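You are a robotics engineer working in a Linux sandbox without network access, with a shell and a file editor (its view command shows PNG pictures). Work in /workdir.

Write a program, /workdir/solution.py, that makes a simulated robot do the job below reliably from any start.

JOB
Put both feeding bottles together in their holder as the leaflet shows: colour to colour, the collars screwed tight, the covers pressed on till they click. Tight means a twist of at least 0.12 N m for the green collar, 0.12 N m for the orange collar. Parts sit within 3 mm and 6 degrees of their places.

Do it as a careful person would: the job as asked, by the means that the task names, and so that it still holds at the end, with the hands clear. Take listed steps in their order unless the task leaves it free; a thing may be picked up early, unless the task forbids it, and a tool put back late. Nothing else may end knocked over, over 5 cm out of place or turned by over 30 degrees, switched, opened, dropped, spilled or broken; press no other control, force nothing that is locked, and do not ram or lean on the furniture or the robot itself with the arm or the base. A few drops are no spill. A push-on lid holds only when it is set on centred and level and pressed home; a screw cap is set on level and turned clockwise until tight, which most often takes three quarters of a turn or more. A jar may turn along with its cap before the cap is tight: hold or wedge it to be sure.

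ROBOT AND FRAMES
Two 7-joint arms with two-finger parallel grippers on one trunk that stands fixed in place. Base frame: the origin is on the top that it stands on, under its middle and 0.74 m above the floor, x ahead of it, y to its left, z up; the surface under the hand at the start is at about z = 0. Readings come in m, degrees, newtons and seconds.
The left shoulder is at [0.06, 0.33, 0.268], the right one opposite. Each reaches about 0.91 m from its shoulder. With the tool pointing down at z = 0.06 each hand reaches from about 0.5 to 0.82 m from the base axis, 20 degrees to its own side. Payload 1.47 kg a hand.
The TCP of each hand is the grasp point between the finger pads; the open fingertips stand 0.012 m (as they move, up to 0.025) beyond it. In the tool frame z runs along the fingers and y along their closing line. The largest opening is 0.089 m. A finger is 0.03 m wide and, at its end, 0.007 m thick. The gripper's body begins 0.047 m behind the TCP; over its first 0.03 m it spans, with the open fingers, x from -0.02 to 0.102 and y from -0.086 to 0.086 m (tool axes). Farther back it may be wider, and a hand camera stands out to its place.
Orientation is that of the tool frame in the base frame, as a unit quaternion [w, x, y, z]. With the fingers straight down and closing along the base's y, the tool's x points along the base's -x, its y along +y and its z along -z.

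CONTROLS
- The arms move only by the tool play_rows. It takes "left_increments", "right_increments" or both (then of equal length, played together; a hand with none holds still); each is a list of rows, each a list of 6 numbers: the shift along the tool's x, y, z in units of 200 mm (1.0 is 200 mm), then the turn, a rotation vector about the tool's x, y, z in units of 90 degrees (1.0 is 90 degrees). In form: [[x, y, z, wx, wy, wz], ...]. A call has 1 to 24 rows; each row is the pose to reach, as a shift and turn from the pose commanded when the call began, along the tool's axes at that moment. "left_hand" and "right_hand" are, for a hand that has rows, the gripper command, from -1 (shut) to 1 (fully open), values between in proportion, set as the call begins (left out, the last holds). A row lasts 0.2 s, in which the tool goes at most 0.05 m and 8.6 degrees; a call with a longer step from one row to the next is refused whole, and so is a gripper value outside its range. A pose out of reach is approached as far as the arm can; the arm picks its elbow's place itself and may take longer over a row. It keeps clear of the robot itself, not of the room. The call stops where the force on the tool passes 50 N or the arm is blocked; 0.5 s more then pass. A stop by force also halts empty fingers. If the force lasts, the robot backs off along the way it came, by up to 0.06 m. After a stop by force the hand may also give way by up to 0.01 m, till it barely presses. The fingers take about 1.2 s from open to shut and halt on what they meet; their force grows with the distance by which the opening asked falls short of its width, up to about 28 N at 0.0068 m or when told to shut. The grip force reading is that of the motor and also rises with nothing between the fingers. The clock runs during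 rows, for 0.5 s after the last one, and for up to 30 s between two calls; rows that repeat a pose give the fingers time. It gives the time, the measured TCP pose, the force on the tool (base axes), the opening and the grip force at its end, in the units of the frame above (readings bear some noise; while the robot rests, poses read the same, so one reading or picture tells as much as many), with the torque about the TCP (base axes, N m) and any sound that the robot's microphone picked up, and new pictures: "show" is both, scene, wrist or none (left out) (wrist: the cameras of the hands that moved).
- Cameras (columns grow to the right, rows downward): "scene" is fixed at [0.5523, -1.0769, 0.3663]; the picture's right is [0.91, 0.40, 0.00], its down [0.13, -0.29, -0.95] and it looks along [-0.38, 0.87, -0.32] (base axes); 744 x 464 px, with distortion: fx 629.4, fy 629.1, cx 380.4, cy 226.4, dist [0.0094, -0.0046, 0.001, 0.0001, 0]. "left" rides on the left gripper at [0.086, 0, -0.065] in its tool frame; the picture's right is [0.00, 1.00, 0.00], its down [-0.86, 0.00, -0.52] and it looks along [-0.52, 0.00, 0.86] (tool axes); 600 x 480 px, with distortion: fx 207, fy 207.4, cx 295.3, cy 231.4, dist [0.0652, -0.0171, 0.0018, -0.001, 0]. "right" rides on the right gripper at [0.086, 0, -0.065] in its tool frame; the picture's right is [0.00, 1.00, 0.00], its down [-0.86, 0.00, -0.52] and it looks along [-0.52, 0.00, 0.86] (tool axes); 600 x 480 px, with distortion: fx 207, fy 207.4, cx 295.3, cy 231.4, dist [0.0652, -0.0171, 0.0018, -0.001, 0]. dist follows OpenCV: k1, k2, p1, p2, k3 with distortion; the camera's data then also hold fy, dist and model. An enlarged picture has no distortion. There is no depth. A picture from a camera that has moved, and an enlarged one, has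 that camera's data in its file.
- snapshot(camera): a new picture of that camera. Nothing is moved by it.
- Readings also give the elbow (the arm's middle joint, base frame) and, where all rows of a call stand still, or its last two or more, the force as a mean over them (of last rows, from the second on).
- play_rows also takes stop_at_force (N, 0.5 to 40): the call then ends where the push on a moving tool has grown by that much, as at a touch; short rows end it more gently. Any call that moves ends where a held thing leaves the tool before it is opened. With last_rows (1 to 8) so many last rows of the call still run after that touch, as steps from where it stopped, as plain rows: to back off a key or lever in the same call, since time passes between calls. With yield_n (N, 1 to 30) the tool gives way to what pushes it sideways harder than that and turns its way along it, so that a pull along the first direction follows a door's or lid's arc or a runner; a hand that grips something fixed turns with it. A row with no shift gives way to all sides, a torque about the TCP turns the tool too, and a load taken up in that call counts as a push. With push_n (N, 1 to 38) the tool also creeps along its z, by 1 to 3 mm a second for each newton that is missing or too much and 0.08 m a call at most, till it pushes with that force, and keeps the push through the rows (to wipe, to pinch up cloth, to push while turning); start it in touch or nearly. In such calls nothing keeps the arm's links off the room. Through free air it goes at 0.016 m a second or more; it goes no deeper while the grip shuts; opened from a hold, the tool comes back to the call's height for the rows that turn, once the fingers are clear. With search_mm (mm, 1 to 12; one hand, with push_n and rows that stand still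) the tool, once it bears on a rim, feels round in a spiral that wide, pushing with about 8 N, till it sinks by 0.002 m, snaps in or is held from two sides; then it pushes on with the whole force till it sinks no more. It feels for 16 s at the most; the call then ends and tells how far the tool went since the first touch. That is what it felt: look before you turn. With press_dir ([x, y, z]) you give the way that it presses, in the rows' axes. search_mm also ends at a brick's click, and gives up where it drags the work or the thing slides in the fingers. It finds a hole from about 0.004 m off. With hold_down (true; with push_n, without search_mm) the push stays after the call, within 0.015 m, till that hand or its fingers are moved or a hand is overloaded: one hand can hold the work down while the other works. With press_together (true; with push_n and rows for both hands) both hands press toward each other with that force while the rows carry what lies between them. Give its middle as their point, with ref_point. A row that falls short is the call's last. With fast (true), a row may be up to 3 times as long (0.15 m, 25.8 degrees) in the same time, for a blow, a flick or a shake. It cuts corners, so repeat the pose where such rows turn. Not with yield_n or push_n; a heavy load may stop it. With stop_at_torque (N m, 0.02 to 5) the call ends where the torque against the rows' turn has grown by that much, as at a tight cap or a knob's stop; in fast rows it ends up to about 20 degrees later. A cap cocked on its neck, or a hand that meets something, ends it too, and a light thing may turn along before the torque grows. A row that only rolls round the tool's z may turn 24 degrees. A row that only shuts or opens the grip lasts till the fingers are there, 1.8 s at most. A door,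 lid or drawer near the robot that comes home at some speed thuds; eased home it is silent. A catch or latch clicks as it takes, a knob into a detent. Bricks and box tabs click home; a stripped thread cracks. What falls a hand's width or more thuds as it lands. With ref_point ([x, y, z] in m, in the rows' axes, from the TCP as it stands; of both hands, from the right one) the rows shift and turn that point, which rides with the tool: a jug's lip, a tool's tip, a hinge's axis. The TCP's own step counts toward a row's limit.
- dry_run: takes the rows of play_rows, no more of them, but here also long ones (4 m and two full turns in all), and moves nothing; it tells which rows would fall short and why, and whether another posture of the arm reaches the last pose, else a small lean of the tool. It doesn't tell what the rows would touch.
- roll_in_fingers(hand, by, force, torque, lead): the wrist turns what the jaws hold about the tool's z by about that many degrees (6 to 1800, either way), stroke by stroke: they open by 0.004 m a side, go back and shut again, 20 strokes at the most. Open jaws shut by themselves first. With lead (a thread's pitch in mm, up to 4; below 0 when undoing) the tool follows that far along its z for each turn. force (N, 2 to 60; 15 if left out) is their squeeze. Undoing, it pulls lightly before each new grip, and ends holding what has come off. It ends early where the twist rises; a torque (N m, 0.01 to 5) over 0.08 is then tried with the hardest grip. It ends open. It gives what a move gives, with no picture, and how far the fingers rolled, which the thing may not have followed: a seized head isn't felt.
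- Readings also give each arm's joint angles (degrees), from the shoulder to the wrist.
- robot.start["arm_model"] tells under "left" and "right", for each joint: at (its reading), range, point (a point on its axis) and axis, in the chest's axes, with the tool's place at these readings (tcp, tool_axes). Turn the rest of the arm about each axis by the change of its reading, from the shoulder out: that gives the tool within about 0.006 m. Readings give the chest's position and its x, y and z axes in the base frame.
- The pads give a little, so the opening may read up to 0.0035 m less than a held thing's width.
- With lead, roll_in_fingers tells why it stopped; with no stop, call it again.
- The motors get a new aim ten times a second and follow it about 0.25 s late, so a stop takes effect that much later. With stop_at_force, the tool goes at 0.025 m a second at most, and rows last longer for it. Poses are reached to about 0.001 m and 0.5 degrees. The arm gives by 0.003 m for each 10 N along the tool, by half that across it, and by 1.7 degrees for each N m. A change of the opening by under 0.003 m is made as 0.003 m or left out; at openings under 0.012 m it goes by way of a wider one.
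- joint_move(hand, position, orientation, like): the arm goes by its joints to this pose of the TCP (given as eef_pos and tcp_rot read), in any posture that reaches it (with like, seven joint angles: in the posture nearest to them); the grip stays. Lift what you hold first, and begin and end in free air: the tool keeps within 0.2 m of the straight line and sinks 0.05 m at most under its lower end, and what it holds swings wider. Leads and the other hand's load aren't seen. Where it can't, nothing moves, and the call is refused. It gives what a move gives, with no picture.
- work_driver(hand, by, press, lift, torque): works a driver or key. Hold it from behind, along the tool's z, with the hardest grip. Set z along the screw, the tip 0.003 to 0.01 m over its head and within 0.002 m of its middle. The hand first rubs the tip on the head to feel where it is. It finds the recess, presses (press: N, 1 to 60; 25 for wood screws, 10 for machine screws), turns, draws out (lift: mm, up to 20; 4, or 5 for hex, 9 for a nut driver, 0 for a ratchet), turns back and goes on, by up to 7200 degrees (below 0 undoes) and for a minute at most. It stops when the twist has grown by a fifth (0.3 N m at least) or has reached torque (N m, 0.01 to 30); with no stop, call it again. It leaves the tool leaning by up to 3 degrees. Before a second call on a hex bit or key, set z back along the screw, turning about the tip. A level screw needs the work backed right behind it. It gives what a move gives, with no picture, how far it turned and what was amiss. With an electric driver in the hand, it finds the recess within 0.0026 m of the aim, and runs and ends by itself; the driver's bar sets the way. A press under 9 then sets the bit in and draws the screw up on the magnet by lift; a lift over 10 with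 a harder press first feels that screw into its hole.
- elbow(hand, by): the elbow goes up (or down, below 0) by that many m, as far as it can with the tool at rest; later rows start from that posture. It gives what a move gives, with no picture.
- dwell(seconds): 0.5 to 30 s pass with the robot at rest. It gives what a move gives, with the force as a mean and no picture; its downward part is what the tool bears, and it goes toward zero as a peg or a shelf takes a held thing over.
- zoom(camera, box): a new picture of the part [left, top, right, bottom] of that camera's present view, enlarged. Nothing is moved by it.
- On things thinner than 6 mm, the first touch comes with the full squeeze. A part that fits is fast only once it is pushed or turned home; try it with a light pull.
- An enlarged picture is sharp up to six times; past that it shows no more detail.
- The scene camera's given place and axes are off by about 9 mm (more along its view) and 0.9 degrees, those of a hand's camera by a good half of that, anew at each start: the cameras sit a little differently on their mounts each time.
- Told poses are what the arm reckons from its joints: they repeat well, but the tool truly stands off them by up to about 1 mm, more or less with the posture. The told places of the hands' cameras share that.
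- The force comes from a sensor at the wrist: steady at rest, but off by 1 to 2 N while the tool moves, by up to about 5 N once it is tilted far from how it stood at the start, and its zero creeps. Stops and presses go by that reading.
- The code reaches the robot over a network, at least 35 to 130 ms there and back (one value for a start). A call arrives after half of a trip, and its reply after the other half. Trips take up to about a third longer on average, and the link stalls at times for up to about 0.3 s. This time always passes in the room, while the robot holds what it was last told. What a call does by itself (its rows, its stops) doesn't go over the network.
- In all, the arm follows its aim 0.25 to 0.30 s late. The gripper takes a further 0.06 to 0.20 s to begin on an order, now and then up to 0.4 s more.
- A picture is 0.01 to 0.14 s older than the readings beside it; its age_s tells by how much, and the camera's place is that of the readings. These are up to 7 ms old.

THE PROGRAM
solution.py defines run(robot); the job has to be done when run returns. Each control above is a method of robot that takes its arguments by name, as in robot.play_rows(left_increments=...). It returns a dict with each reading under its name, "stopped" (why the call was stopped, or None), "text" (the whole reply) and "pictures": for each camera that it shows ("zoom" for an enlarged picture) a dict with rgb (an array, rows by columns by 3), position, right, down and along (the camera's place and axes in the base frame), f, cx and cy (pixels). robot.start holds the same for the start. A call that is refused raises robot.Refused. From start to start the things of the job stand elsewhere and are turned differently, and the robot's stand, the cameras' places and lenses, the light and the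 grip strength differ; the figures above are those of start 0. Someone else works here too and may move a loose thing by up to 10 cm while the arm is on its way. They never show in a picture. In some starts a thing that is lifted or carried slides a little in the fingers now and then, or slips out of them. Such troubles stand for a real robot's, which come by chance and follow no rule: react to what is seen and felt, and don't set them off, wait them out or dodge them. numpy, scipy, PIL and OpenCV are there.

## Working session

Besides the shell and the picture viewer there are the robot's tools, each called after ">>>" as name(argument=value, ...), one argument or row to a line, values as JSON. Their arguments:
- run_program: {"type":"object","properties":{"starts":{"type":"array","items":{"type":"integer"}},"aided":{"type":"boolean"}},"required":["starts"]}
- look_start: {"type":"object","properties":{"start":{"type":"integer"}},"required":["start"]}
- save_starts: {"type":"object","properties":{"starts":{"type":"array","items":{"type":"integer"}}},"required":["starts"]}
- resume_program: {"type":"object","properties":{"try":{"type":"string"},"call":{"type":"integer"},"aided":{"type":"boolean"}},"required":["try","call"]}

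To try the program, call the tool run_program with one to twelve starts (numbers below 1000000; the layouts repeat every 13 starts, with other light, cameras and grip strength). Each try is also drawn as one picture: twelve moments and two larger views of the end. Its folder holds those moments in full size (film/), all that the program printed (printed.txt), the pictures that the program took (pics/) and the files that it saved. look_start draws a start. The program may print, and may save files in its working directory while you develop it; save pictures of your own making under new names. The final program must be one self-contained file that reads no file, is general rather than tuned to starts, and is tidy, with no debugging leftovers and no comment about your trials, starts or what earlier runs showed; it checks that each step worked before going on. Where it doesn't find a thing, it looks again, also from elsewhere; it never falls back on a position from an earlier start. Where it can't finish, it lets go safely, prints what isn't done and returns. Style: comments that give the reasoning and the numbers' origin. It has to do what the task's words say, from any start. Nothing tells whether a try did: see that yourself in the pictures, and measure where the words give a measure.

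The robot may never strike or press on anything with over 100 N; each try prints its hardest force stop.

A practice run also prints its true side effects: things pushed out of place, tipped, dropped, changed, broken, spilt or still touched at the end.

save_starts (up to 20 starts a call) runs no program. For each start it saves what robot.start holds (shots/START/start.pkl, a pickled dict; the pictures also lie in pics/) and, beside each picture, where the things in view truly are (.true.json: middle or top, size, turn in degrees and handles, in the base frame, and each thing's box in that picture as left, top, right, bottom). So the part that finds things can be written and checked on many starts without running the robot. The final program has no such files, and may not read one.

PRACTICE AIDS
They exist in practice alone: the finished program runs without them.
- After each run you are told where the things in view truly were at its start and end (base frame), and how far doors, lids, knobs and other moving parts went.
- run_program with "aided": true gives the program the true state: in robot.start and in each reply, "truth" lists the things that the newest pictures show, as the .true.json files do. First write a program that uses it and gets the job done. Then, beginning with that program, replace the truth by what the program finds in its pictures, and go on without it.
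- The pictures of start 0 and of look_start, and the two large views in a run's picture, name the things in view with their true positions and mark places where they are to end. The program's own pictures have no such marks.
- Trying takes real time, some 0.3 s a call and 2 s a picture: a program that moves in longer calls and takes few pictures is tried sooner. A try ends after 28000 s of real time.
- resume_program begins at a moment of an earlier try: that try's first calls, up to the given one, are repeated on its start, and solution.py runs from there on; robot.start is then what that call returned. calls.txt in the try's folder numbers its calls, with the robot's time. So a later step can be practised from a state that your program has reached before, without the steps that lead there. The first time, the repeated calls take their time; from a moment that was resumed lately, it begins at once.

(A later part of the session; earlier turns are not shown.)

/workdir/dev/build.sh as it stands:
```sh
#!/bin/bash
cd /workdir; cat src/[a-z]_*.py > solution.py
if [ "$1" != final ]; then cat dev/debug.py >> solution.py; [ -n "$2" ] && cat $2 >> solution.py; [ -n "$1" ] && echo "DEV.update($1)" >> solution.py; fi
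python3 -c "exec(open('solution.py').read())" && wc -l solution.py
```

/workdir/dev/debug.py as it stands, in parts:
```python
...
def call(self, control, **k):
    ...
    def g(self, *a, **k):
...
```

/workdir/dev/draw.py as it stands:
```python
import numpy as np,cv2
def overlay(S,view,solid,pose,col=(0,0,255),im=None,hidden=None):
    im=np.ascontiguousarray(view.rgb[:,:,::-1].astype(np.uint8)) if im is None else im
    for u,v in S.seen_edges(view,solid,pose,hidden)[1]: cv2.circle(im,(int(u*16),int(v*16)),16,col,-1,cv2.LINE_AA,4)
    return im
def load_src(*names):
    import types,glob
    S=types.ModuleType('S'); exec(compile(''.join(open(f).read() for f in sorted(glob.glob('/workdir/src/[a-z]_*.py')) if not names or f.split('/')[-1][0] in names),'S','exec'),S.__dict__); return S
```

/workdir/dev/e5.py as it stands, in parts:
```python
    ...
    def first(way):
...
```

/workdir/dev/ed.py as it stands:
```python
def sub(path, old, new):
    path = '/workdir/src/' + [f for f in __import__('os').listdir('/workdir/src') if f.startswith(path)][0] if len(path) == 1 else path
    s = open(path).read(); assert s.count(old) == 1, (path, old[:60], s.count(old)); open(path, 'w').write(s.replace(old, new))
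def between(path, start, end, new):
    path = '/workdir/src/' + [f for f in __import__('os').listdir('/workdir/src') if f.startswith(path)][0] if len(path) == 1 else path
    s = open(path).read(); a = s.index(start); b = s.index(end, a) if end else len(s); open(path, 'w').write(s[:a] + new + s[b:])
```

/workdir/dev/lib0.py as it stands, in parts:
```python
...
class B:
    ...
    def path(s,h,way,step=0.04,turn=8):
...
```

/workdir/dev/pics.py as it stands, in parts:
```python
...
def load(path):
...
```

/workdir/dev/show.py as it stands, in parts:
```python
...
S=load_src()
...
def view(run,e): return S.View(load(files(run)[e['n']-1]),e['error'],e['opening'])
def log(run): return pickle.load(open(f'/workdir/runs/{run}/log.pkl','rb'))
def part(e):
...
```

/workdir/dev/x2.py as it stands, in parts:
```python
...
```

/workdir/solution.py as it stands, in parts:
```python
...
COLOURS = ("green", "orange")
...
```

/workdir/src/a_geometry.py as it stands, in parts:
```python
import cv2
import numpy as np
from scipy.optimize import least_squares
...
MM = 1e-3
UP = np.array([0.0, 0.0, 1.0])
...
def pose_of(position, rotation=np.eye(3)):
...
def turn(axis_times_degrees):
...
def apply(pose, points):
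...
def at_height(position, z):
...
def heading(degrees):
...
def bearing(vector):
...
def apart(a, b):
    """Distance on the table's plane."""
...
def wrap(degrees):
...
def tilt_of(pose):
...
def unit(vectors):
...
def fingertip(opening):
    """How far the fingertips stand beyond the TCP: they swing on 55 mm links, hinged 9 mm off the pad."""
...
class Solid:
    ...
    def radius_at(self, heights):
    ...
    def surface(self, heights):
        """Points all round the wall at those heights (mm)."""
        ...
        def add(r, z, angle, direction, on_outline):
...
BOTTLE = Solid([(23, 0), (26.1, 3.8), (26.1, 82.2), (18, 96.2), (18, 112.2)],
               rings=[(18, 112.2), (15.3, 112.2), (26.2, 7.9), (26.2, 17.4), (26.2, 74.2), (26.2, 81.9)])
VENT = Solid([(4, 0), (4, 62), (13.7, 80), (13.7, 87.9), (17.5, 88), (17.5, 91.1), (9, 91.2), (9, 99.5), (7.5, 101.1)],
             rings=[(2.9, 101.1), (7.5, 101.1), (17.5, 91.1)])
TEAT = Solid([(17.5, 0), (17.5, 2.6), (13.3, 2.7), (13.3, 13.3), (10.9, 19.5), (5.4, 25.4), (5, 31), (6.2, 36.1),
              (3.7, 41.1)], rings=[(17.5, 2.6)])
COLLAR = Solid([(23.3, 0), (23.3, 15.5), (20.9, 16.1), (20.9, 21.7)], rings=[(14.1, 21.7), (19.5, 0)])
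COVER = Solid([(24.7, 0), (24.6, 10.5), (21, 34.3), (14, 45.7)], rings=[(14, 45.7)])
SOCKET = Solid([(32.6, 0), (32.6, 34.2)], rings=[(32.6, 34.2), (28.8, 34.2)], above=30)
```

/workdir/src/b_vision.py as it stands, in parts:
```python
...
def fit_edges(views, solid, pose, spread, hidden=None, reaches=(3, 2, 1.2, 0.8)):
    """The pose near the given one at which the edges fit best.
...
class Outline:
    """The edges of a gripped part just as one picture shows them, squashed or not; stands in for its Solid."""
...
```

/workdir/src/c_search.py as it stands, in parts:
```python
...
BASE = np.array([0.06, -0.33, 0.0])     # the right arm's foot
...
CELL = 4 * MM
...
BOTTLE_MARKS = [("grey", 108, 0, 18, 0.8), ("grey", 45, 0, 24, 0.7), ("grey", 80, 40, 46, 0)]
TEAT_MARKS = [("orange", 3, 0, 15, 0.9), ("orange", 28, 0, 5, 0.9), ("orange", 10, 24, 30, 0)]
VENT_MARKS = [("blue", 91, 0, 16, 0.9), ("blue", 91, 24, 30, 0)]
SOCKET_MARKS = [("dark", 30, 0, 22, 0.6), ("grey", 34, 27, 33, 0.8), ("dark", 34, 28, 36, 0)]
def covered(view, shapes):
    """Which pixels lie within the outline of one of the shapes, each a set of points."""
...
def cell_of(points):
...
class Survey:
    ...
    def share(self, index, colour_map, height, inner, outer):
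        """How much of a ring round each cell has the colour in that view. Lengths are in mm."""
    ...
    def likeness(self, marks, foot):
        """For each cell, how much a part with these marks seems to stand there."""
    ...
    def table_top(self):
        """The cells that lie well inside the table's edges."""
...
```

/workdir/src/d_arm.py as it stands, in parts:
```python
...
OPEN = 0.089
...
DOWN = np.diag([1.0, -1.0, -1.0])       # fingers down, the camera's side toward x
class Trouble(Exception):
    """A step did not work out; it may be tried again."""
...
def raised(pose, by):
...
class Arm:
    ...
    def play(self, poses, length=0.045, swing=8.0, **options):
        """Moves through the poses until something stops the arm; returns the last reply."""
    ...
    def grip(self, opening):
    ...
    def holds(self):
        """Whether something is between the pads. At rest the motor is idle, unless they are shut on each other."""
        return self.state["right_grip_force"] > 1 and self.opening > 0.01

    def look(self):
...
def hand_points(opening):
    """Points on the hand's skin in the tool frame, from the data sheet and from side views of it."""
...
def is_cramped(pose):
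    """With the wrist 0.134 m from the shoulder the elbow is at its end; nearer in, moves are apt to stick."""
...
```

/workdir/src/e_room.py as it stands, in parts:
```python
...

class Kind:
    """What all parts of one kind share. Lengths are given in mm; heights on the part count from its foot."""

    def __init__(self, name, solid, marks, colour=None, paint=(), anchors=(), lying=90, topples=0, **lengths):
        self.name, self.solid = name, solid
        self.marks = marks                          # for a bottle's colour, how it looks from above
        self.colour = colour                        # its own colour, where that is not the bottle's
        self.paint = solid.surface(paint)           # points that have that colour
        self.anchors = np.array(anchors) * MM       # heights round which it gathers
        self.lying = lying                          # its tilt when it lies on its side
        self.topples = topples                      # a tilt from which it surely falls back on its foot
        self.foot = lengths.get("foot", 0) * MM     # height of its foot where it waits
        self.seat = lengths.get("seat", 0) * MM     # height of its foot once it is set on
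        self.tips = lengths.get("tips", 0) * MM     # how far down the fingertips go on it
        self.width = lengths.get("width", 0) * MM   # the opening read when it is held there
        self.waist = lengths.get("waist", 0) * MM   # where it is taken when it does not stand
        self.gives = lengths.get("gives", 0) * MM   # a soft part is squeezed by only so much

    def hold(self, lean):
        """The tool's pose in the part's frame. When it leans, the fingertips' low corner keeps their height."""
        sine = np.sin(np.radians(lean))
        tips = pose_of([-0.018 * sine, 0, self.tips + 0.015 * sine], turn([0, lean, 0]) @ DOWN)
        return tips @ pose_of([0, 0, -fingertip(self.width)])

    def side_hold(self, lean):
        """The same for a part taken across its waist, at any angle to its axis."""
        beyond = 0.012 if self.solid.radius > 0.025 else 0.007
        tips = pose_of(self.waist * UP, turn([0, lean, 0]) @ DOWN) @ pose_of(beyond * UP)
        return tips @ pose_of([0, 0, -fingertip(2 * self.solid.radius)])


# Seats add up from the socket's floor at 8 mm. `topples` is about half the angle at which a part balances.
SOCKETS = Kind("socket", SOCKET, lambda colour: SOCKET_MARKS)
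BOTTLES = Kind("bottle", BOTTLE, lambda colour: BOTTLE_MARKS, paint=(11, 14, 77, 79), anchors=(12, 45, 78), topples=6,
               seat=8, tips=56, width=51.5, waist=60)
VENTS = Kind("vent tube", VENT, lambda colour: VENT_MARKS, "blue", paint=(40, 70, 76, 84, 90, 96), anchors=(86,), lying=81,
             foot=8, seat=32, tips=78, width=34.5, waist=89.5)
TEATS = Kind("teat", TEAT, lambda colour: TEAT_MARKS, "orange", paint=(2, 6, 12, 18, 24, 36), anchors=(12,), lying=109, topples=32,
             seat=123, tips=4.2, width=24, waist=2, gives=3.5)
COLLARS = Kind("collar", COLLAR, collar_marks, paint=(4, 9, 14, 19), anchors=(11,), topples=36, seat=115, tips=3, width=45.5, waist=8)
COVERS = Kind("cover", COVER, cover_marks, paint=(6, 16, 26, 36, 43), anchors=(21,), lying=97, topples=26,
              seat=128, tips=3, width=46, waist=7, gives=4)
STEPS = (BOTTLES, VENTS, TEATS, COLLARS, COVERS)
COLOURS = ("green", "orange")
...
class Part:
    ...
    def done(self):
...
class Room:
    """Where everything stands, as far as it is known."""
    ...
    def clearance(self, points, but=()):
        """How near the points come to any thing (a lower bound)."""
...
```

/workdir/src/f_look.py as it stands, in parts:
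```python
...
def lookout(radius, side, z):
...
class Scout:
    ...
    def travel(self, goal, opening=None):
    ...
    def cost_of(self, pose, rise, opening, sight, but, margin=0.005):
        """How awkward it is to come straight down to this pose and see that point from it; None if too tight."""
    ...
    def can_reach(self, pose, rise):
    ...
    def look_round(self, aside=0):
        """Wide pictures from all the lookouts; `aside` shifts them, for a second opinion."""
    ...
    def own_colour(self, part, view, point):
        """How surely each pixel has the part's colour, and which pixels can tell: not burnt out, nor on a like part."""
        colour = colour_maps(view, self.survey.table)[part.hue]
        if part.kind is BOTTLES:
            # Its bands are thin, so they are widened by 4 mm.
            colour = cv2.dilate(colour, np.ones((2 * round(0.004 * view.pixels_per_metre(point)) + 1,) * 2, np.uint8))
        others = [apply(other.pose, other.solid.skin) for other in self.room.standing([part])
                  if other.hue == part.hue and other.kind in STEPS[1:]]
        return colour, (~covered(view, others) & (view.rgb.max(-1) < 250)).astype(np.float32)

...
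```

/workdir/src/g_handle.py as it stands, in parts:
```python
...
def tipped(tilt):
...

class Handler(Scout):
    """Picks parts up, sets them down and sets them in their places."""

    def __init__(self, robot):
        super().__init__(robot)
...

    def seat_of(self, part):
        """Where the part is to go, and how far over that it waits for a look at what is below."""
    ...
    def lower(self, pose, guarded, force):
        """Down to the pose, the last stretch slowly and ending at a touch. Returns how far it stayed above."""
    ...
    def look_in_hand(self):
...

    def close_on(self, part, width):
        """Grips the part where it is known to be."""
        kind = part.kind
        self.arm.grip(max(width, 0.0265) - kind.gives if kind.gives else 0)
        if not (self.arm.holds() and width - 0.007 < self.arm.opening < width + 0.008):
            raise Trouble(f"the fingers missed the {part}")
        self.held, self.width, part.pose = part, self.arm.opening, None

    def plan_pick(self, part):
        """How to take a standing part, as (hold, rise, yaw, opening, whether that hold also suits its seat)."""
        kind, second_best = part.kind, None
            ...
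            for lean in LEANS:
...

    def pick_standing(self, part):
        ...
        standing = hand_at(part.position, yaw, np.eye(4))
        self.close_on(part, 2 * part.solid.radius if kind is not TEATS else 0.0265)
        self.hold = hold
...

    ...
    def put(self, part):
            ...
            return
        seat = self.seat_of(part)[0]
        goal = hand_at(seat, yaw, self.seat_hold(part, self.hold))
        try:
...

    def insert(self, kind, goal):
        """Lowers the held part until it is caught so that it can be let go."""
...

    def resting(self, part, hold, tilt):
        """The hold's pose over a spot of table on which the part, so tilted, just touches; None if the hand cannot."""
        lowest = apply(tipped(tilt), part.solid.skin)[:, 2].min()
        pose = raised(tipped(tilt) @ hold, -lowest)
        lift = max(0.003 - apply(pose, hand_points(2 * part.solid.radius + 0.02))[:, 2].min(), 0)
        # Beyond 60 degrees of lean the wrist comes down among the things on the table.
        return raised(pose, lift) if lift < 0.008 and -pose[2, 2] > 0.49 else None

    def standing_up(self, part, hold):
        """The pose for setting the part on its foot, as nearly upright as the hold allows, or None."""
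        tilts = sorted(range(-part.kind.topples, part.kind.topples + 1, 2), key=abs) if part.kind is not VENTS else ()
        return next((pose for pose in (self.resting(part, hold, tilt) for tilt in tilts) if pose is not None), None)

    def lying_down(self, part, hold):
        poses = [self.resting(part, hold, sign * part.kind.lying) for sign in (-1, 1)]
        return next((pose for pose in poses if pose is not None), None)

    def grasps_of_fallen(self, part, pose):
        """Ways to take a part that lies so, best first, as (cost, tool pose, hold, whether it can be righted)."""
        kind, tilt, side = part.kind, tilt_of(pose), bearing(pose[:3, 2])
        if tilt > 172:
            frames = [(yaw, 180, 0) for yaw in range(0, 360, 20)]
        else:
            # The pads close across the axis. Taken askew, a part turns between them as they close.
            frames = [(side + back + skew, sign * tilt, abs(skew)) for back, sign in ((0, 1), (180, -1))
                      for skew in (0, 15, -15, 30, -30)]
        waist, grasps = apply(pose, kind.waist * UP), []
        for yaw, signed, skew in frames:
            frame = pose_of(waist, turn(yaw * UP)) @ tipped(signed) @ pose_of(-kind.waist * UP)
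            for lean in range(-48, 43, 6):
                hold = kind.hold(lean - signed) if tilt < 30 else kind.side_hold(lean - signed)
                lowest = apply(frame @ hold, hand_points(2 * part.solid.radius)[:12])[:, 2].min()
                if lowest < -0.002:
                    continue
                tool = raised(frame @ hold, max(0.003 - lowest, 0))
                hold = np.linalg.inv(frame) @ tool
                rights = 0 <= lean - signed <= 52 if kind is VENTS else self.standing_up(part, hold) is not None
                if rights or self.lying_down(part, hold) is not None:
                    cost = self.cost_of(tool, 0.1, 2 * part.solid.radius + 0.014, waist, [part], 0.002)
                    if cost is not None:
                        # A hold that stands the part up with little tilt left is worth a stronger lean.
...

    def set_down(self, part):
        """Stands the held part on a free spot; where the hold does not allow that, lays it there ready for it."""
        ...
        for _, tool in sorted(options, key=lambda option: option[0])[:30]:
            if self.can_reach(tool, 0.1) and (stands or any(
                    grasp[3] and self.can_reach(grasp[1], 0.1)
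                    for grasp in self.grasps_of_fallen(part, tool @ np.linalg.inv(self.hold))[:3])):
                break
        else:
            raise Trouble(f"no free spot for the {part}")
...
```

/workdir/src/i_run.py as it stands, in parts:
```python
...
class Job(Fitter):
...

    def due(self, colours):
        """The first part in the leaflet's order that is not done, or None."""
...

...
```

```bash
cd /workdir && cat > /tmp/e.py <<'EOF'
import sys; sys.path.insert(0,'dev')
from ed import *
sub('f', '''        """How surely each pixel has the part's colour, and which pixels can tell: not burnt out, nor on a like part."""''',
 '''        """How surely each pixel has the part's colour, and how far the pixel counts."""''')
sub('f', "        return colour, (~covered(view, others) & (view.rgb.max(-1) < 250)).astype(np.float32)",
"""        # A burnt-out pixel cannot speak against the colour, nor one on another such part for it.
        return colour, np.maximum(colour, view.rgb.max(-1) < 250) * ~covered(view, others)""")

between('e', "class Kind:", "STEPS = (", '''class Kind:
    """What all parts of one kind share. Lengths are given in mm; heights on the part count from its foot."""

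    def __init__(self, name, solid, marks, colour=None, paint=(), anchors=(), waists=(), lying=90, topples=0,
                 foot=0, seat=0, tips=0, width=0, gives=0):
        self.name, self.solid = name, solid
        self.marks = marks                          # for a bottle's colour, how it looks from above
        self.colour = colour                        # its own colour, where that is not the bottle's
        self.paint = solid.surface(paint)           # points that have that colour
        self.anchors = np.array(anchors) * MM       # heights round which it gathers
        self.waists = np.array(waists) * MM         # (height, radius) where it is taken if it has fallen, best first
        self.lying = lying                          # its tilt when it lies on its side
        self.topples = topples                      # a tilt from which it surely falls back on its foot
        self.foot = foot * MM                       # height of its foot where it waits
        self.seat = seat * MM                       # height of its foot once it is set on
        self.tips = tips * MM                       # how far down the fingertips go on it
        self.width = width * MM                     # the opening read when it is held there
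        self.gives = gives * MM                     # a soft part is squeezed by only so much

    def hold(self, lean):
        """The tool's pose in the part's frame. When it leans, the fingertips' low corner keeps their height."""
        sine = np.sin(np.radians(lean))
        tips = pose_of([-0.018 * sine, 0, self.tips + 0.015 * sine], turn([0, lean, 0]) @ DOWN)
        return tips @ pose_of([0, 0, -fingertip(self.width)])


def side_hold(height, radius, lean):
    """The tool's pose in the frame of a part that it takes across a waist, at any angle to its axis."""
    beyond = 0.012 if radius > 0.025 else 0.007
    return pose_of(height * UP, turn([0, lean, 0]) @ DOWN) @ pose_of((beyond - fingertip(2 * radius)) * UP)


# Seats add up from the socket's floor at 8 mm. `topples` is about half the angle at which a part balances.
SOCKETS = Kind("socket", SOCKET, lambda colour: SOCKET_MARKS)
BOTTLES = Kind("bottle", BOTTLE, lambda colour: BOTTLE_MARKS, paint=(11, 14, 77, 79), anchors=(12, 45, 78),
               waists=((60, 26.1), (30, 26.1), (105, 18)), topples=6, seat=8, tips=56, width=51.5)
VENTS = Kind("vent tube", VENT, lambda colour: VENT_MARKS, "blue", paint=(40, 70, 76, 84, 90, 96), anchors=(86,),
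             waists=((89.5, 17.5), (42, 4), (20, 4)), lying=81, foot=8, seat=32, tips=78, width=34.5)
TEATS = Kind("teat", TEAT, lambda colour: TEAT_MARKS, "orange", paint=(2, 6, 12, 18, 24, 36), anchors=(12,),
             waists=((2, 17.5), (38, 6.2)), lying=109, topples=32, seat=123, tips=4.2, width=24, gives=3.5)
COLLARS = Kind("collar", COLLAR, collar_marks, paint=(4, 9, 14, 19), anchors=(11,),
               waists=((8, 23.3),), topples=36, seat=115, tips=3, width=45.5)
COVERS = Kind("cover", COVER, cover_marks, paint=(6, 16, 26, 36, 43), anchors=(21,),
              waists=((7, 24.6),), lying=97, topples=26, seat=128, tips=3, width=46, gives=4)
''')
sub('d', "self.opening > 0.01\n", "self.opening > 0.003\n")

between('g', "    def close_on(", "    def plan_pick", '''    def close_on(self, part, width):
        """Grips the part where it is known to be that wide."""
        before = self.arm.opening
        self.arm.grip(width - part.kind.gives if part.kind.gives else 0)
        if not (self.arm.holds() and width - 0.007 < self.arm.opening < width + 0.008):
            self.arm.grip(before)
            raise Trouble(f"the fingers missed the {part}")
        self.held, self.width, part.pose = part, self.arm.opening, None

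''')
sub('g', "self.close_on(part, 2 * part.solid.radius if kind is not TEATS else 0.0265)", "self.close_on(part, kind.girth)")
sub('e', "foot=0, seat=0, tips=0, width=0, gives=0):", "foot=0, seat=0, tips=0, girth=0, gives=0):")
sub('e', """        self.width = width * MM                     # the opening read when it is held there
""", """        self.girth = girth * MM                     # how wide it is between the pads there
""")
EOF
grep -n "\.width\b" src/*.py
```

```text
src/e_room.py:19:        self.width = lengths.get("width", 0) * MM   # the opening read when it is held there
src/e_room.py:27:        return tips @ pose_of([0, 0, -fingertip(self.width)])
src/g_handle.py:15:        self.width = 0          # the opening at that time
src/g_handle.py:30:            lowest = part.kind.seat + apply(hold, hand_points(part.kind.width)[:12])[:, 2].min()
src/g_handle.py:38:        return self.choose_yaw(seat, self.seat_hold(part, hold), wait, part.kind.width + 0.016, but, 0.004, cramped)
src/g_handle.py:61:        self.held, self.width, part.pose = part, self.arm.opening, None
src/i_run.py:48:            elif abs(self.arm.opening - self.width) > 0.005:
```

```bash
cd /workdir && python3 - <<'EOF'
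s=open('/tmp/e.py').read()
s=s[:s.index("sub('g', \"self.close_on(part, 2 * part.solid.radius if kind")]
s=s.replace("self.width = width * MM                     # the opening read when it is held there","self.width = width * MM                     # how wide it is between the pads there")
s=s.replace("-fingertip(self.width)]","-fingertip(self.width - self.gives)]").replace("width=51.5","width=52.2").replace("width=34.5","width=35").replace("width=24,","width=26.5,").replace("width=45.5","width=46.6").replace("width=46,","width=49.4,")
s+='''
sub('g', "self.close_on(part, 2 * part.solid.radius if kind is not TEATS else 0.0265)", "self.close_on(part, kind.width)")
sub('g', "self.arm.grip(min(max(self.arm.opening, 0.0265) + wider, OPEN))", "self.arm.grip(min(self.arm.opening + part.kind.gives + wider, OPEN))")
'''
open('/tmp/e.py','w').write(s)
EOF
python3 /tmp/e.py && cat > /tmp/e.py <<'EOF'
import sys; sys.path.insert(0,'dev')
from ed import *
between('g', "    def resting(", "    def set_down", '''    def resting(self, part, hold, tilt):
        """The hold's pose over a spot of table on which the part, so tilted, just touches; None if the hand cannot."""
        lowest = apply(tipped(tilt), part.solid.skin)[:, 2].min()
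        pose = raised(tipped(tilt) @ hold, -lowest)
        lift = max(0.003 - apply(pose, hand_points(2 * part.solid.radius + 0.02))[:, 2].min(), 0)
        # Beyond 60 degrees of lean the wrist comes down among the things on the table.
        return raised(pose, lift) if lift < 0.008 and -pose[2, 2] > 0.49 else None

    def standing_up(self, part, hold):
        """The pose for setting the part on its foot, as nearly upright as the hold allows, or None."""
        tilts = sorted(range(-part.kind.topples, part.kind.topples + 1, 2), key=abs) if part.kind is not VENTS else ()
        return next((pose for pose in (self.resting(part, hold, tilt) for tilt in tilts) if pose is not None), None)

    def lying_down(self, part, hold):
        poses = [self.resting(part, hold, sign * part.kind.lying) for sign in (-1, 1)]
        return next((pose for pose in poses if pose is not None), None)

    def grasps_of_fallen(self, part, pose, waist):
        """Ways to take a part that lies so across that waist, best first."""
        kind, tilt, side = part.kind, tilt_of(pose), bearing(pose[:3, 2])
        (height, radius), grasps = waist, []
        width = kind.width if tilt < 30 else 2 * radius
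        if tilt > 172:
            frames = [(yaw, 180, 0) for yaw in range(0, 360, 20)]
        else:
            # The pads close across the axis. Taken askew, a part turns between them as they close.
            frames = [(side + back + skew, sign * tilt, abs(skew)) for back, sign in ((0, 1), (180, -1))
                      for skew in (0, 15, -15, 30, -30)]
        middle = apply(pose, height * UP)
        for yaw, signed, skew in frames:
            frame = pose_of(middle, turn(yaw * UP)) @ tipped(signed) @ pose_of(-height * UP)
            for lean in range(-48, 43, 6):
                hold = kind.hold(lean - signed) if tilt < 30 else side_hold(height, radius, lean - signed)
                lowest = apply(frame @ hold, hand_points(width)[:12])[:, 2].min()
                tool = raised(frame @ hold, max(0.003 - lowest, 0))
                hold = np.linalg.inv(frame) @ tool
                if lowest < -0.002 - 0.004 * (radius < 0.01) or tilt >= 30 and is_fouled(part.solid, hold, width):
                    continue
                if kind is VENTS:
                    # A vent tube cannot stand: held by its flange from above, it goes straight into its bottle.
                    rights = radius > 0.01 and 0 <= lean - signed <= 52
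                else:
                    rights = self.standing_up(part, hold) is not None
                if rights or self.lying_down(part, hold) is not None:
                    opening = 2 * (part.solid.radius if tilt < 30 else radius) + 0.014
                    cost = self.cost_of(tool, 0.1, opening, middle, [part], 0.002)
                    if cost is not None:
                        # A hold that stands the part up with little tilt left is worth a stronger lean.
                        steep = max(abs(wrap(lean - signed)) - 36, 0) / 12 if rights else 10
                        grasps.append(Grasp(cost + abs(lean) / 30 + skew / 10 + steep, tool, hold, width, opening, rights))
        return sorted(grasps, key=lambda grasp: grasp.cost)

    def choose_grasp(self, part):
        """A grasp within reach that rights the fallen part, or else one by which it can be laid somewhere better."""
        for waist in part.kind.waists:
            grasps = self.grasps_of_fallen(part, part.pose, waist)
            righting, plain = ([grasp for grasp in grasps if grasp.rights == wanted] for wanted in (True, False))
            for grasp in righting[:25] + plain[:30]:
                if self.can_reach(grasp.tool, 0.1):
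                    return grasp
        raise Trouble(f"no way to take the fallen {part}")

    def pick_fallen(self, part):
        grasp, pose = self.choose_grasp(part), part.pose
        self.travel(raised(grasp.tool, 0.1), grasp.opening)
        if self.lower(grasp.tool, 2 * part.solid.radius + 0.005, 6) > 0.005:
            raise Trouble(f"the fingers met something at the fallen {part}")
        self.hold = grasp.hold @ np.linalg.inv(grasp.tool) @ self.arm.pose()
        self.close_on(part, grasp.width)
        self.exact = False
        if tilt_of(pose) < 30:
            # One that stands aslant leans in or on something, and is drawn off it along its own axis.
            self.arm.play([pose_of(0.03 * pose[:3, 2]) @ self.arm.pose()], length=0.01)
        if grasp.rights and part.kind is VENTS:
            view = self.look_in_hand()
            pose = fit_edges([view], part.solid, view.tool @ np.linalg.inv(self.hold), [0.003, 0.003, 0.003, 3, 3, 0])
            self.hold, self.outline = np.linalg.inv(pose) @ view.tool, Outline(view, part.solid, pose)
            self.exact = True

    def free_spots(self):
        """Bare spots well inside the table's edges where the arm moves freely, the roomy and near ones first."""
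        bare = self.survey.likeness([("table", 0, 0, 44, 1)], 0)
        inside = cv2.distanceTransform(self.survey.table_top().astype(np.uint8), cv2.DIST_L2, 5) * CELL
        spots = []
        for spot in (BASE + r * heading(a) for r in np.arange(0.22, 0.56, 0.04) for a in range(-36, 76, 8)):
            room = self.room.clearance(np.array([spot + 0.1 * UP, spot]))
            if bare[cell_of(spot)] > 0.85 and room > 0.045 and inside[cell_of(spot)] > 0.06:
                merit = 3 * min(room, 0.11) + 3 * min(inside[cell_of(spot)], 0.13) - apart(spot, self.arm.pose()[:3, 3])
                spots.append((merit, spot))
        return [spot for _, spot in sorted(spots, key=lambda item: -item[0])]

''')
sub('g', """            if self.can_reach(tool, 0.1) and (stands or any(
                    grasp[3] and self.can_reach(grasp[1], 0.1)
                    for grasp in self.grasps_of_fallen(part, tool @ np.linalg.inv(self.hold))[:3])):
                break
""", """            if self.can_reach(tool, 0.1) and (stands or any(
                    grasp.rights and self.can_reach(grasp.tool, 0.1)
                    for grasp in self.grasps_of_fallen(part, tool @ np.linalg.inv(self.hold), part.kind.waists[0])[:3])):
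                break
""")
sub('g', '''class Handler(Scout):''', '''def is_fouled(solid, hold, width):
    """Whether fingers that are shut to that width would be in the way of some wider stretch of the part."""
    x, y, z = apply(hold, hand_points(width + 0.003)).T
    return (np.hypot(x, y) < solid.radius_at(z)).any()


# The tool's pose in the room and in the part's frame, the part's width there, the opening to come with,
# and whether the part can be righted from this hold.
Grasp = namedtuple("Grasp", "cost tool hold width opening rights")


class Handler(Scout):''')
sub('a', "import cv2\n", "from collections import namedtuple\n\nimport cv2\n")
between('i', "        seat = self.seat_of(part)[0]\n", "    def due(", '''        if self.is_seated(part):
            part.pose, part.placed, part.doubted = pose_of(self.seat_of(part)[0]), True, True
        elif tilt_of(part.pose) > 0:
            self.pick_fallen(part)
        else:
            self.pick_standing(part)

    def is_seated(self, part):
        """Whether a part has come to rest on its seat by itself."""
        half = part.solid.height / 2 * UP
        off = apply(part.pose, half) - self.seat_of(part)[0] - half
        # A collar on the neck has caught the thread and would lift the bottle; the grip that turns it squares it.
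        slant, sunk = (12, 0.007) if part.kind is COLLARS else (5, 0.0035)
        return np.hypot(off[0], off[1]) < 0.004 and -sunk < off[2] < 0.0035 and tilt_of(part.pose) < slant

    def recover(self, part, count):
        """Gets the hand clear after a step went wrong, and looks at how things stand now."""
        self.arm.call("dwell", seconds=1.5)     # time for the fingers to close in if they are empty
        if self.held and self.arm.holds():
            self.exact &= abs(self.arm.opening - self.width) < 0.005
            if not self.exact and count < 3:
                return
        else:
            if self.arm.holds():
                self.arm.grip(min(self.arm.opening + 0.014, OPEN))
            if self.held:
                self.held.astray, self.held = True, None
            if not part.placed and (part.astray or count > 1):
                part.pose, part.astray = None, True
        if part.left_at is None:
            self.look_round(10 * (count % 3))

''')
EOF
python3 /tmp/e.py; dev/build.sh; cat dev/t4.py; ls runs | tail -12
```

```text
1914 solution.py
# offline: likely_places on logged surveys
import sys,glob,time,numpy as np
sys.path.insert(0,'/workdir/dev')
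from show import *
np.set_printoptions(precision=0,suppress=True,linewidth=200)
S.N={}
def job_of(run,e):
    j=S.Job.__new__(S.Job); j.room=S.Room(); j.held=None
    for k,c,pose,placed in e['parts']:
        p=[q for q in j.room.parts.values() if q.kind.name==k and q.colour==c][0]; p.pose,p.placed=pose,placed
    vs=[view(run,v) for v in e['views']]; t=S.table_colour(vs); j.room.leaflet=S.Survey(vs,t).leaflet()
    j.survey=S.Survey(vs,t,lambda eye,pts:S.leaflet_hides(j.room.leaflet,eye,pts)); return j
def truths(e):
    T={}
    for v in e.get('views',[e]):
        for t in v['truth']: T[t['name'],tuple(np.round(t['centre'],2))]=t
    return list(T.values())
if __name__=='__main__':
  for run in [r.split('/')[-1] for p in sys.argv[1:] for r in sorted(glob.glob('/workdir/runs/'+p))]:
    L=log(run); seen=set()
    for e,nx in zip(L,L[1:]):
        if e['what']!='survey' or nx['what']!='inspect': continue
        T=[t for t in truths(e) if t['name'].endswith(nx['kind']) and (nx['kind'] in('teat','vent tube') or nx['colour'] in t['name'])]
        j=job_of(run,e) if (key:=(nx['kind'],nx['colour'],str([t['centre'] for t in T]))) not in seen else None
        if j is None: continue
        seen.add(key); p=[q for q in j.room.parts.values() if q.kind.name==nx['kind'] and q.colour==nx['colour']][0]
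        T=[t for t in T if not any(o.kind is p.kind and S.apart(o.position,t['centre'])<.015 for o in j.room.standing())]
        t0=time.time(); P=j.likely_places(p)
        print(run[9:],e['views'][0]['n'],p,'true',[(np.array(t['centre'])*1e3,t['tilt']) for t in T].__repr__().replace('array',''),'found',*[q*1e3 for q in P])
025_start40
025_start41
025_start42
025_start44
025_start45
025_start46
026_start43
026_start47
026_start48
026_start49
026_start50
026_start51
```

```bash
cd /workdir && cat > dev/t7.py <<'EOF'
# offline: grasps of fallen parts on logged inspections
import sys; sys.path.insert(0,'/workdir/dev')
from t4 import *
class FA:
    opening=0.089
    def pose(self): return S.lookout(0.3,0,0.3)
for run in [r.split('/')[-1] for p in sys.argv[1:] for r in sorted(glob.glob('/workdir/runs/'+p))]:
    L=log(run); done=set(); j=None
    for e in L:
        if e['what']=='survey': sv=e
        if e['what']!='inspect' or e['score']<0.4 or S.tilt_of(e['fit'])<5: continue
        key=(e['kind'],tuple(np.round(e['fit'][:3,3]*100)))
        if key in done: continue
        done.add(key)
        j=S.Job.__new__(S.Job); j.room=S.Room(); j.held=None; j.arm=FA(); j.room.leaflet=e['leaflet']
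        for k,c,pose,placed in sv['parts']:
            p=[q for q in j.room.parts.values() if q.kind.name==k and q.colour==c][0]; p.pose,p.placed=pose,placed
        part=[q for q in j.room.parts.values() if q.kind.name==e['kind'] and q.colour==e['colour']][0]
        out=[]; t0=time.time()
        for w in part.kind.waists:
            G=j.grasps_of_fallen(part,e['fit'],w); out.append((sum(g.rights for g in G),sum(not g.rights for g in G)))
        print(run[9:],e['n'],e['kind'],e['fit'][:3,3]*1e3,'tilt %.0f'%S.tilt_of(e['fit']),out,'%.1fs'%(time.time()-t0))
EOF
python3 dev/t7.py '026_*'
```

```text
43 107 collar [ 280. -332.  122.] tilt 16 [(98, 7)] 0.8s
43 134 cover [ 246. -159.   27.] tilt 107 [(33, 32)] 1.8s
47 99 vent tube [ 305. -162.   12.] tilt 86 [(np.int64(0), 2), (0, 0), (0, 0)] 1.5s
47 101 vent tube [ 526. -373.    5.] tilt 82 [(np.int64(7), 89), (np.int64(0), 104), (np.int64(0), 74)] 1.4s
47 135 teat [ 311. -357.  123.] tilt 175 [(0, 148), (0, 0)] 6.6s
48 184 vent tube [ 235. -222.    7.] tilt 78 [(0, 0), (0, 0), (0, 0)] 1.5s
49 50 teat [ 186. -392.   18.] tilt 109 [(3, 105), (0, 34)] 2.8s
49 52 teat [ 201. -512.   19.] tilt 109 [(33, 120), (0, 50)] 2.9s
49 65 teat [ 161. -497.   18.] tilt 109 [(40, 120), (0, 50)] 3.1s
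49 89 collar [ 213. -256.  115.] tilt 17 [(101, 2)] 0.9s
50 38 vent tube [ 334. -196.   13.] tilt 81 [(0, 0), (np.int64(0), 51), (np.int64(0), 51)] 1.5s
50 140 cover [137. 123.  25.] tilt 99 [(35, 104)] 1.8s
51 30 bottle [ 337. -472.   19.] tilt 13 [(155, 0), (157, 0), (155, 0)] 2.0s
51 90 teat [ 449. -615.   17.] tilt 108 [(26, 109), (0, 48)] 3.0s
51 139 collar [ 372. -503.   82.] tilt 10 [(18, 2)] 0.7s
```

```bash
cd /workdir && python3 dev/show.py 2 1.0 026_start48 184 185 && cp out/m1.png out/m2.png && python3 dev/show.py 2 1.0 026_start47 99 100 && python3 -c "
from PIL import Image
a,b=Image.open('out/m2.png'),Image.open('out/m1.png'); c=Image.new('RGB',(max(a.width,b.width),a.height+b.height)); c.paste(a,(0,0)); c.paste(b,(0,a.height)); c.save('out/m1.png'); print(c.size)"
```

```text
(1200, 958)
```

View /workdir/out/m1.png

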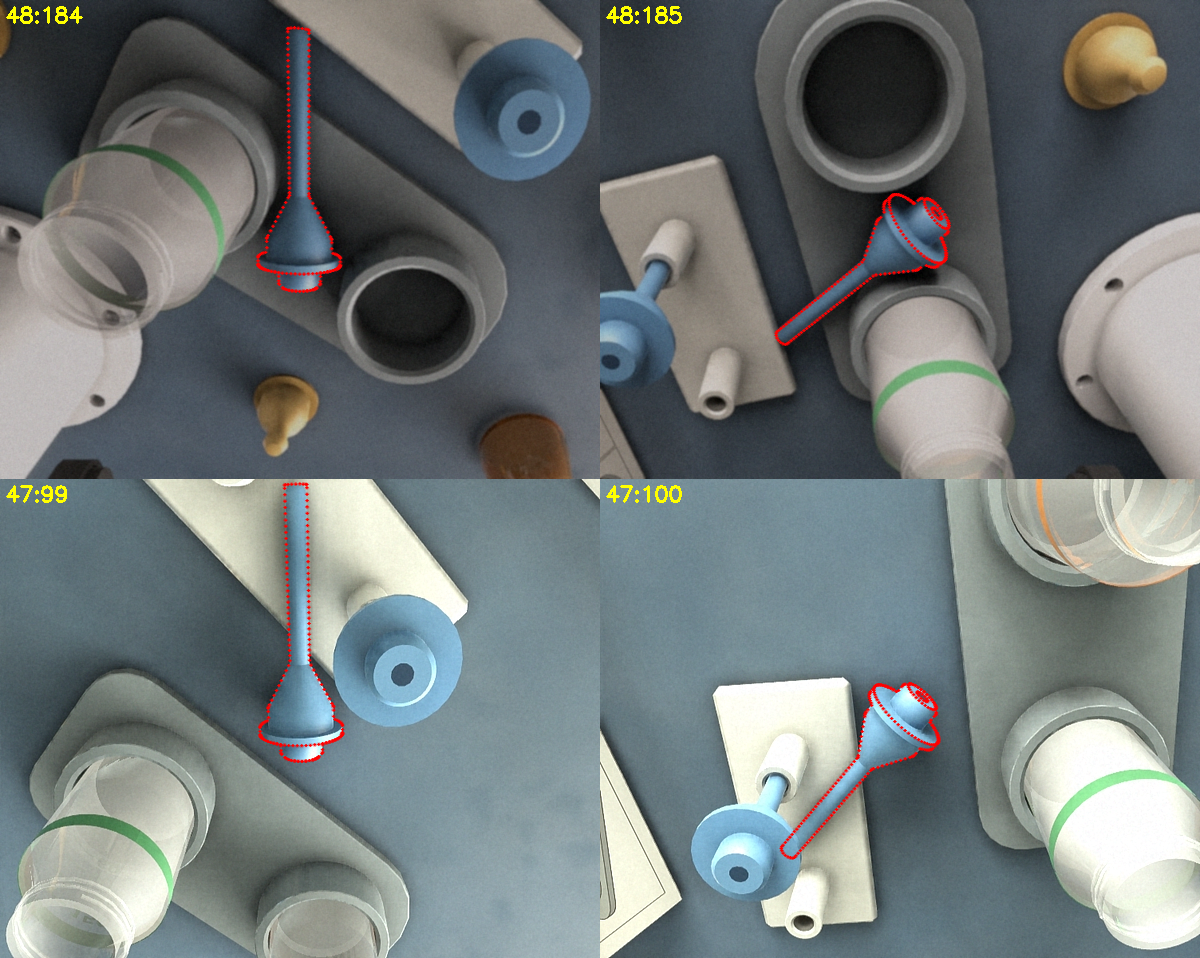

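```bash
cd /workdir && cat > dev/t8.py <<'EOF'
# offline Monte Carlo: how often a fallen part has a grasp in the collision model
import sys,os,pickle; sys.path.insert(0,'/workdir/dev')
from t4 import *
class FA:
    opening=0.089
    def pose(self): return S.lookout(0.3,0,0.3)
def layouts():
    if os.path.exists('/workdir/out/layouts.pkl'): return pickle.load(open('/workdir/out/layouts.pkl','rb'))
    out={}
    for r in sorted(glob.glob('/workdir/runs/02[56]_*')):
        sts=pickle.load(open(r+'/states.pkl','rb')); st=pickle.loads(sts[min(sts)])
        if all(p['pose'] is not None for p in st['parts'].values()): out[int(r.split('start')[1])%13]=st
    pickle.dump(out,open('/workdir/out/layouts.pkl','wb')); return out
def scene(st,kind,colour):
    j=S.Job.__new__(S.Job); j.room=S.Room(); j.held=None; j.arm=FA(); j.room.leaflet=st['leaflet']; j.room.pegs=st['pegs']
    for (k,c),p in j.room.parts.items(): p.pose=st['parts'][k.name,c]['pose']
    for k in S.STEPS:
        for c in S.COLOURS:
            p=j.room.parts[k,c]; sock=j.room.parts[S.SOCKETS,c].position
            if (k,c)==(kind,colour): a=p.position; p.pose=None; return j,p,a,sock
            p.pose,p.placed=S.pose_of(S.at_height(sock,k.seat)),True
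def plate(j,pts):
    # height of the plates under the points
    a,b=[j.room.parts[S.SOCKETS,c].position for c in S.COLOURS]; h=np.zeros(len(pts))
    for (a,b),(l,w) in (((a,b),(.097,.042)),(j.room.pegs,(S.apart(*j.room.pegs)/2+.025,.028))):
        u=S.unit(S.at_height(b-a,0)); d=pts-(a+b)/2
        h=np.maximum(h,.008*((abs(d@u)<l)&(abs(d@np.cross(S.UP,u))<w)))
    return h
def sample_pose(j,p,a,b,rng):
    k=p.kind; zs=np.linspace(0,p.solid.height,25)
    while True:
        c=a+rng.uniform(0,1)*(b-a)+rng.normal(0,.04,3); c[2]=0; yaw=rng.uniform(0,360)
        tilts=[rng.choice([k.lying]*3+[180]*(k in(S.COLLARS,S.COVERS)))]
        if k is S.VENTS: tilts=np.arange(70,92,1.)
        best=None
        for t in tilts:
            pose=S.pose_of(c,S.turn(yaw*S.UP)@S.turn([0,t,0]))@S.pose_of(-p.solid.height/2*S.UP)
            sk=S.apply(pose,np.r_[p.solid.skin,p.solid.surface(zs*1e3)]); up=(plate(j,sk)-sk[:,2]).max(); pose=S.raised(pose,up)
            com=S.apply(pose,.7*p.solid.height*S.UP)[2]
            if best is None or com<best[0]: best=com,pose,sk+up*S.UP
        sk=best[2]
        if j.room.clearance(sk[sk[:,2]>.0095])>0 and S.apart(c,S.BASE)>.1: return best[1]
if __name__=='__main__':
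    Ls=layouts(); kind=[k for k in S.STEPS if k.name.startswith(sys.argv[1])][0]; rng=np.random.default_rng(0); res=[]; t0=time.time()
    for i in range(int(sys.argv[2])):
        n=sorted(Ls)[i%len(Ls)]; j,p,a,b=scene(Ls[n],kind,S.COLOURS[rng.integers(2)]); pose=sample_pose(j,p,a,b,rng)
        r='-'
        for wi,w in enumerate(kind.waists):
            G=j.grasps_of_fallen(p,pose,w)
            if G: r=str(wi)+('r' if any(g.rights for g in G) else 'p')+('c' if all(S.is_cramped(g.tool) for g in G) else ''); break
        res.append(r)
    print(kind.name,len(Ls),'layouts',{r:res.count(r) for r in sorted(set(res))},'%.0fs'%(time.time()-t0))
EOF
python3 dev/t8.py vent 2; (OMP_NUM_THREADS=1 python3 dev/t8.py vent 60; OMP_NUM_THREADS=1 python3 dev/t8.py bottle 40 )& (export OMP_NUM_THREADS=1; python3 dev/t8.py teat 40; python3 dev/t8.py collar 40;  python3 dev/t8.py cover 40); wait
```

```text
vent tube 12 layouts {'0p': 1, '0r': 1} 1s
vent tube 12 layouts {'-': 3, '0p': 19, '0r': 26, '1p': 7, '2p': 5} 55s
teat 12 layouts {'-': 5, '0p': 11, '0r': 23, '1p': 1} 82s
bottle 12 layouts {'-': 1, '0p': 3, '0r': 35, '1p': 1} 34s
collar 12 layouts {'-': 2, '0p': 11, '0pc': 1, '0r': 25, '0rc': 1} 78s
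cover 12 layouts {'-': 1, '0p': 13, '0pc': 1, '0r': 25} 70s
```

```bash
cd /workdir && cat > /tmp/e.py <<'EOF'
import sys; sys.path.insert(0,'dev')
from ed import *
between('g', "    def grasps_of_fallen(", "    def pick_fallen", '''    def grasps_of_fallen(self, part, pose, waist, roll=0):
        """Ways to take a part that lies so across that waist, best first; `roll` tips the hand to one side."""
        kind, tilt, side = part.kind, tilt_of(pose), bearing(pose[:3, 2])
        (height, radius), grasps = waist, []
        width = kind.width if tilt < 30 else 2 * radius
        opening = 2 * (part.solid.radius if tilt < 30 else radius) + 0.014
        if tilt > 172:
            frames = [(yaw, 180, 0) for yaw in range(0, 360, 20)]
        else:
            # The pads close across the axis. Taken askew, a part turns between them as they close.
            frames = [(side + back + skew, sign * tilt, abs(skew)) for back, sign in ((0, 1), (180, -1))
                      for skew in (0, 15, -15, 30, -30, 45, -45)]
        middle = apply(pose, height * UP)
        for yaw, signed, skew in frames:
            frame = pose_of(middle, turn(yaw * UP)) @ tipped(signed) @ pose_of(-height * UP, turn(roll * UP))
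            for lean in range(-48, 43, 6):
                hold = kind.hold(lean - signed) if tilt < 30 else side_hold(height, radius, lean - signed)
                # The fingers reach only as far round the part as the table lets them.
                back = max(0.003 - apply(frame @ hold, hand_points(opening if roll else width)[:12])[:, 2].min(), 0)
                hold = hold @ pose_of(back / (frame @ hold)[2, 2] * UP)
                if back > 0.006 or tilt >= 30 and is_fouled(part.solid, hold, width):
                    continue
                if kind is VENTS:
                    # A vent tube cannot stand: held by its flange from above, it goes straight into its bottle.
                    rights = radius > 0.01 and 0 <= lean - signed <= 52
                else:
                    rights = self.standing_up(part, hold) is not None
                if rights or self.lying_down(part, hold) is not None:
                    cost = self.cost_of(frame @ hold, 0.1, opening, middle, [part], 0.002)
                    if cost is not None:
                        # A hold that stands the part up with little tilt left is worth a stronger lean.
                        cost += abs(lean) / 30 + skew / 10 + (max(abs(wrap(lean - signed)) - 36, 0) / 12 if rights else 10)
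                        grasps.append(Grasp(cost, frame @ hold, hold, width, opening, rights))
        return sorted(grasps, key=lambda grasp: grasp.cost)

    def choose_grasp(self, part):
        """A grasp within reach that rights the fallen part, or else one by which it can be laid somewhere better."""
        for roll in (0, 18, -18):
            for waist in part.kind.waists:
                grasps = self.grasps_of_fallen(part, part.pose, waist, roll)
                righting, plain = ([grasp for grasp in grasps if grasp.rights == wanted] for wanted in (True, False))
                for grasp in righting[:25] + plain[:30]:
                    if self.can_reach(grasp.tool, 0.1):
                        return grasp
        raise Trouble(f"no way to take the fallen {part}")

''')
sub('dev/t8.py', """        for wi,w in enumerate(kind.waists):
            G=j.grasps_of_fallen(p,pose,w)
            if G: r=str(wi)+""", """        for roll,wi,w in [(roll,wi,w) for roll in (0,18,-18) for wi,w in enumerate(kind.waists)]:
            G=j.grasps_of_fallen(p,pose,w,roll)
            if G: r='R'*bool(roll)+str(wi)+""")
EOF
python3 /tmp/e.py; dev/build.sh; export OMP_NUM_THREADS=1; (python3 dev/t8.py vent 60; python3 dev/t8.py bottle 40 )& ( python3 dev/t8.py teat 40; python3 dev/t8.py collar 40;  python3 dev/t8.py cover 40); wait
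```

```text
1915 solution.py
vent tube 12 layouts {'0p': 19, '0r': 28, '1p': 9, '2p': 1, 'R0p': 2, 'R0pc': 1} 67s
teat 12 layouts {'0p': 12, '0r': 25, '0rc': 1, '1rc': 1, 'R0pc': 1} 114s
bottle 12 layouts {'0p': 2, '0r': 36, '1p': 1, 'R1p': 1} 50s
collar 12 layouts {'-': 1, '0p': 11, '0pc': 1, '0r': 26, 'R0r': 1} 122s
cover 12 layouts {'0p': 14, '0pc': 1, '0r': 25} 98s
```

```bash
cd /workdir && cat > /tmp/e.py <<'EOF'
import sys; sys.path.insert(0,'dev')
from ed import *
between('g', "def is_fouled(", "# The tool's pose in the room", '''def span_of(points, tool, width, rises=(0,)):
    """How far apart the fingers must be to clear the points, at that pose and at these heights over it."""
    x, y, z = np.concatenate([apply(np.linalg.inv(raised(tool, rise)), points) for rise in rises]).T
    return 2 * np.abs(y[(np.abs(x) < 0.017) & (z < fingertip(width))]).max(initial=0)


''')
sub('g', """        opening = 2 * (part.solid.radius if tilt < 30 else radius) + 0.014
        if tilt > 172:""", """        shell = np.r_[part.solid.skin, part.solid.surface(np.arange(0, part.solid.height / MM, 4))]
        if tilt > 172:""")
sub('g', """                back = max(0.003 - apply(frame @ hold, hand_points(opening if roll else width)[:12])[:, 2].min(), 0)
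                hold = hold @ pose_of(back / (frame @ hold)[2, 2] * UP)
                if back > 0.006 or tilt >= 30 and is_fouled(part.solid, hold, width):
                    continue
""", """                tips = apply(frame @ hold, hand_points(width + 0.014 * bool(roll))[:12])
                back = max(0.003 - tips[:, 2].min(), 0)
                hold = hold @ pose_of(back / (frame @ hold)[2, 2] * UP)
                opening = max(span_of(apply(pose, shell), frame @ hold, width, (0, 0.015, 0.03, 0.045)), width) + 0.013
                if back > 0.006 or opening > OPEN or tilt >= 30 and span_of(shell, hold, width) > width + 0.003:
                    continue
""")
EOF
python3 /tmp/e.py; dev/build.sh; export OMP_NUM_THREADS=1; (python3 dev/t8.py vent 60; python3 dev/t8.py bottle 40 )& ( python3 dev/t8.py teat 40; python3 dev/t8.py collar 40;  python3 dev/t8.py cover 40); wait
```

```text
1917 solution.py
vent tube 12 layouts {'0p': 20, '0pc': 1, '0r': 28, '1p': 7, '2p': 1, 'R0p': 2, 'R0pc': 1} 64s
bottle 12 layouts {'-': 1, '0p': 3, '0r': 35, 'R1p': 1} 26s
teat 12 layouts {'0p': 12, '0r': 25, '0rc': 1, '1r': 1, '1rc': 1} 105s
collar 12 layouts {'-': 1, '0p': 11, '0pc': 1, '0r': 26, 'R0r': 1} 110s
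cover 12 layouts {'0p': 14, '0pc': 1, '0r': 25} 87s
```

```bash
cd /workdir && dev/build.sh "troubles=10, hook=exp, p={'bottle':0.3,'vent tube':0.6,'teat':0.4,'collar':0.4,'cover':0.4}, seed=2" dev/x2.py; (while true; do free -m | awk '/Mem/{print $3}' >> /tmp/mem.txt; sleep 30; done >/dev/null 2>&1 &)
```

```text
1937 solution.py
```

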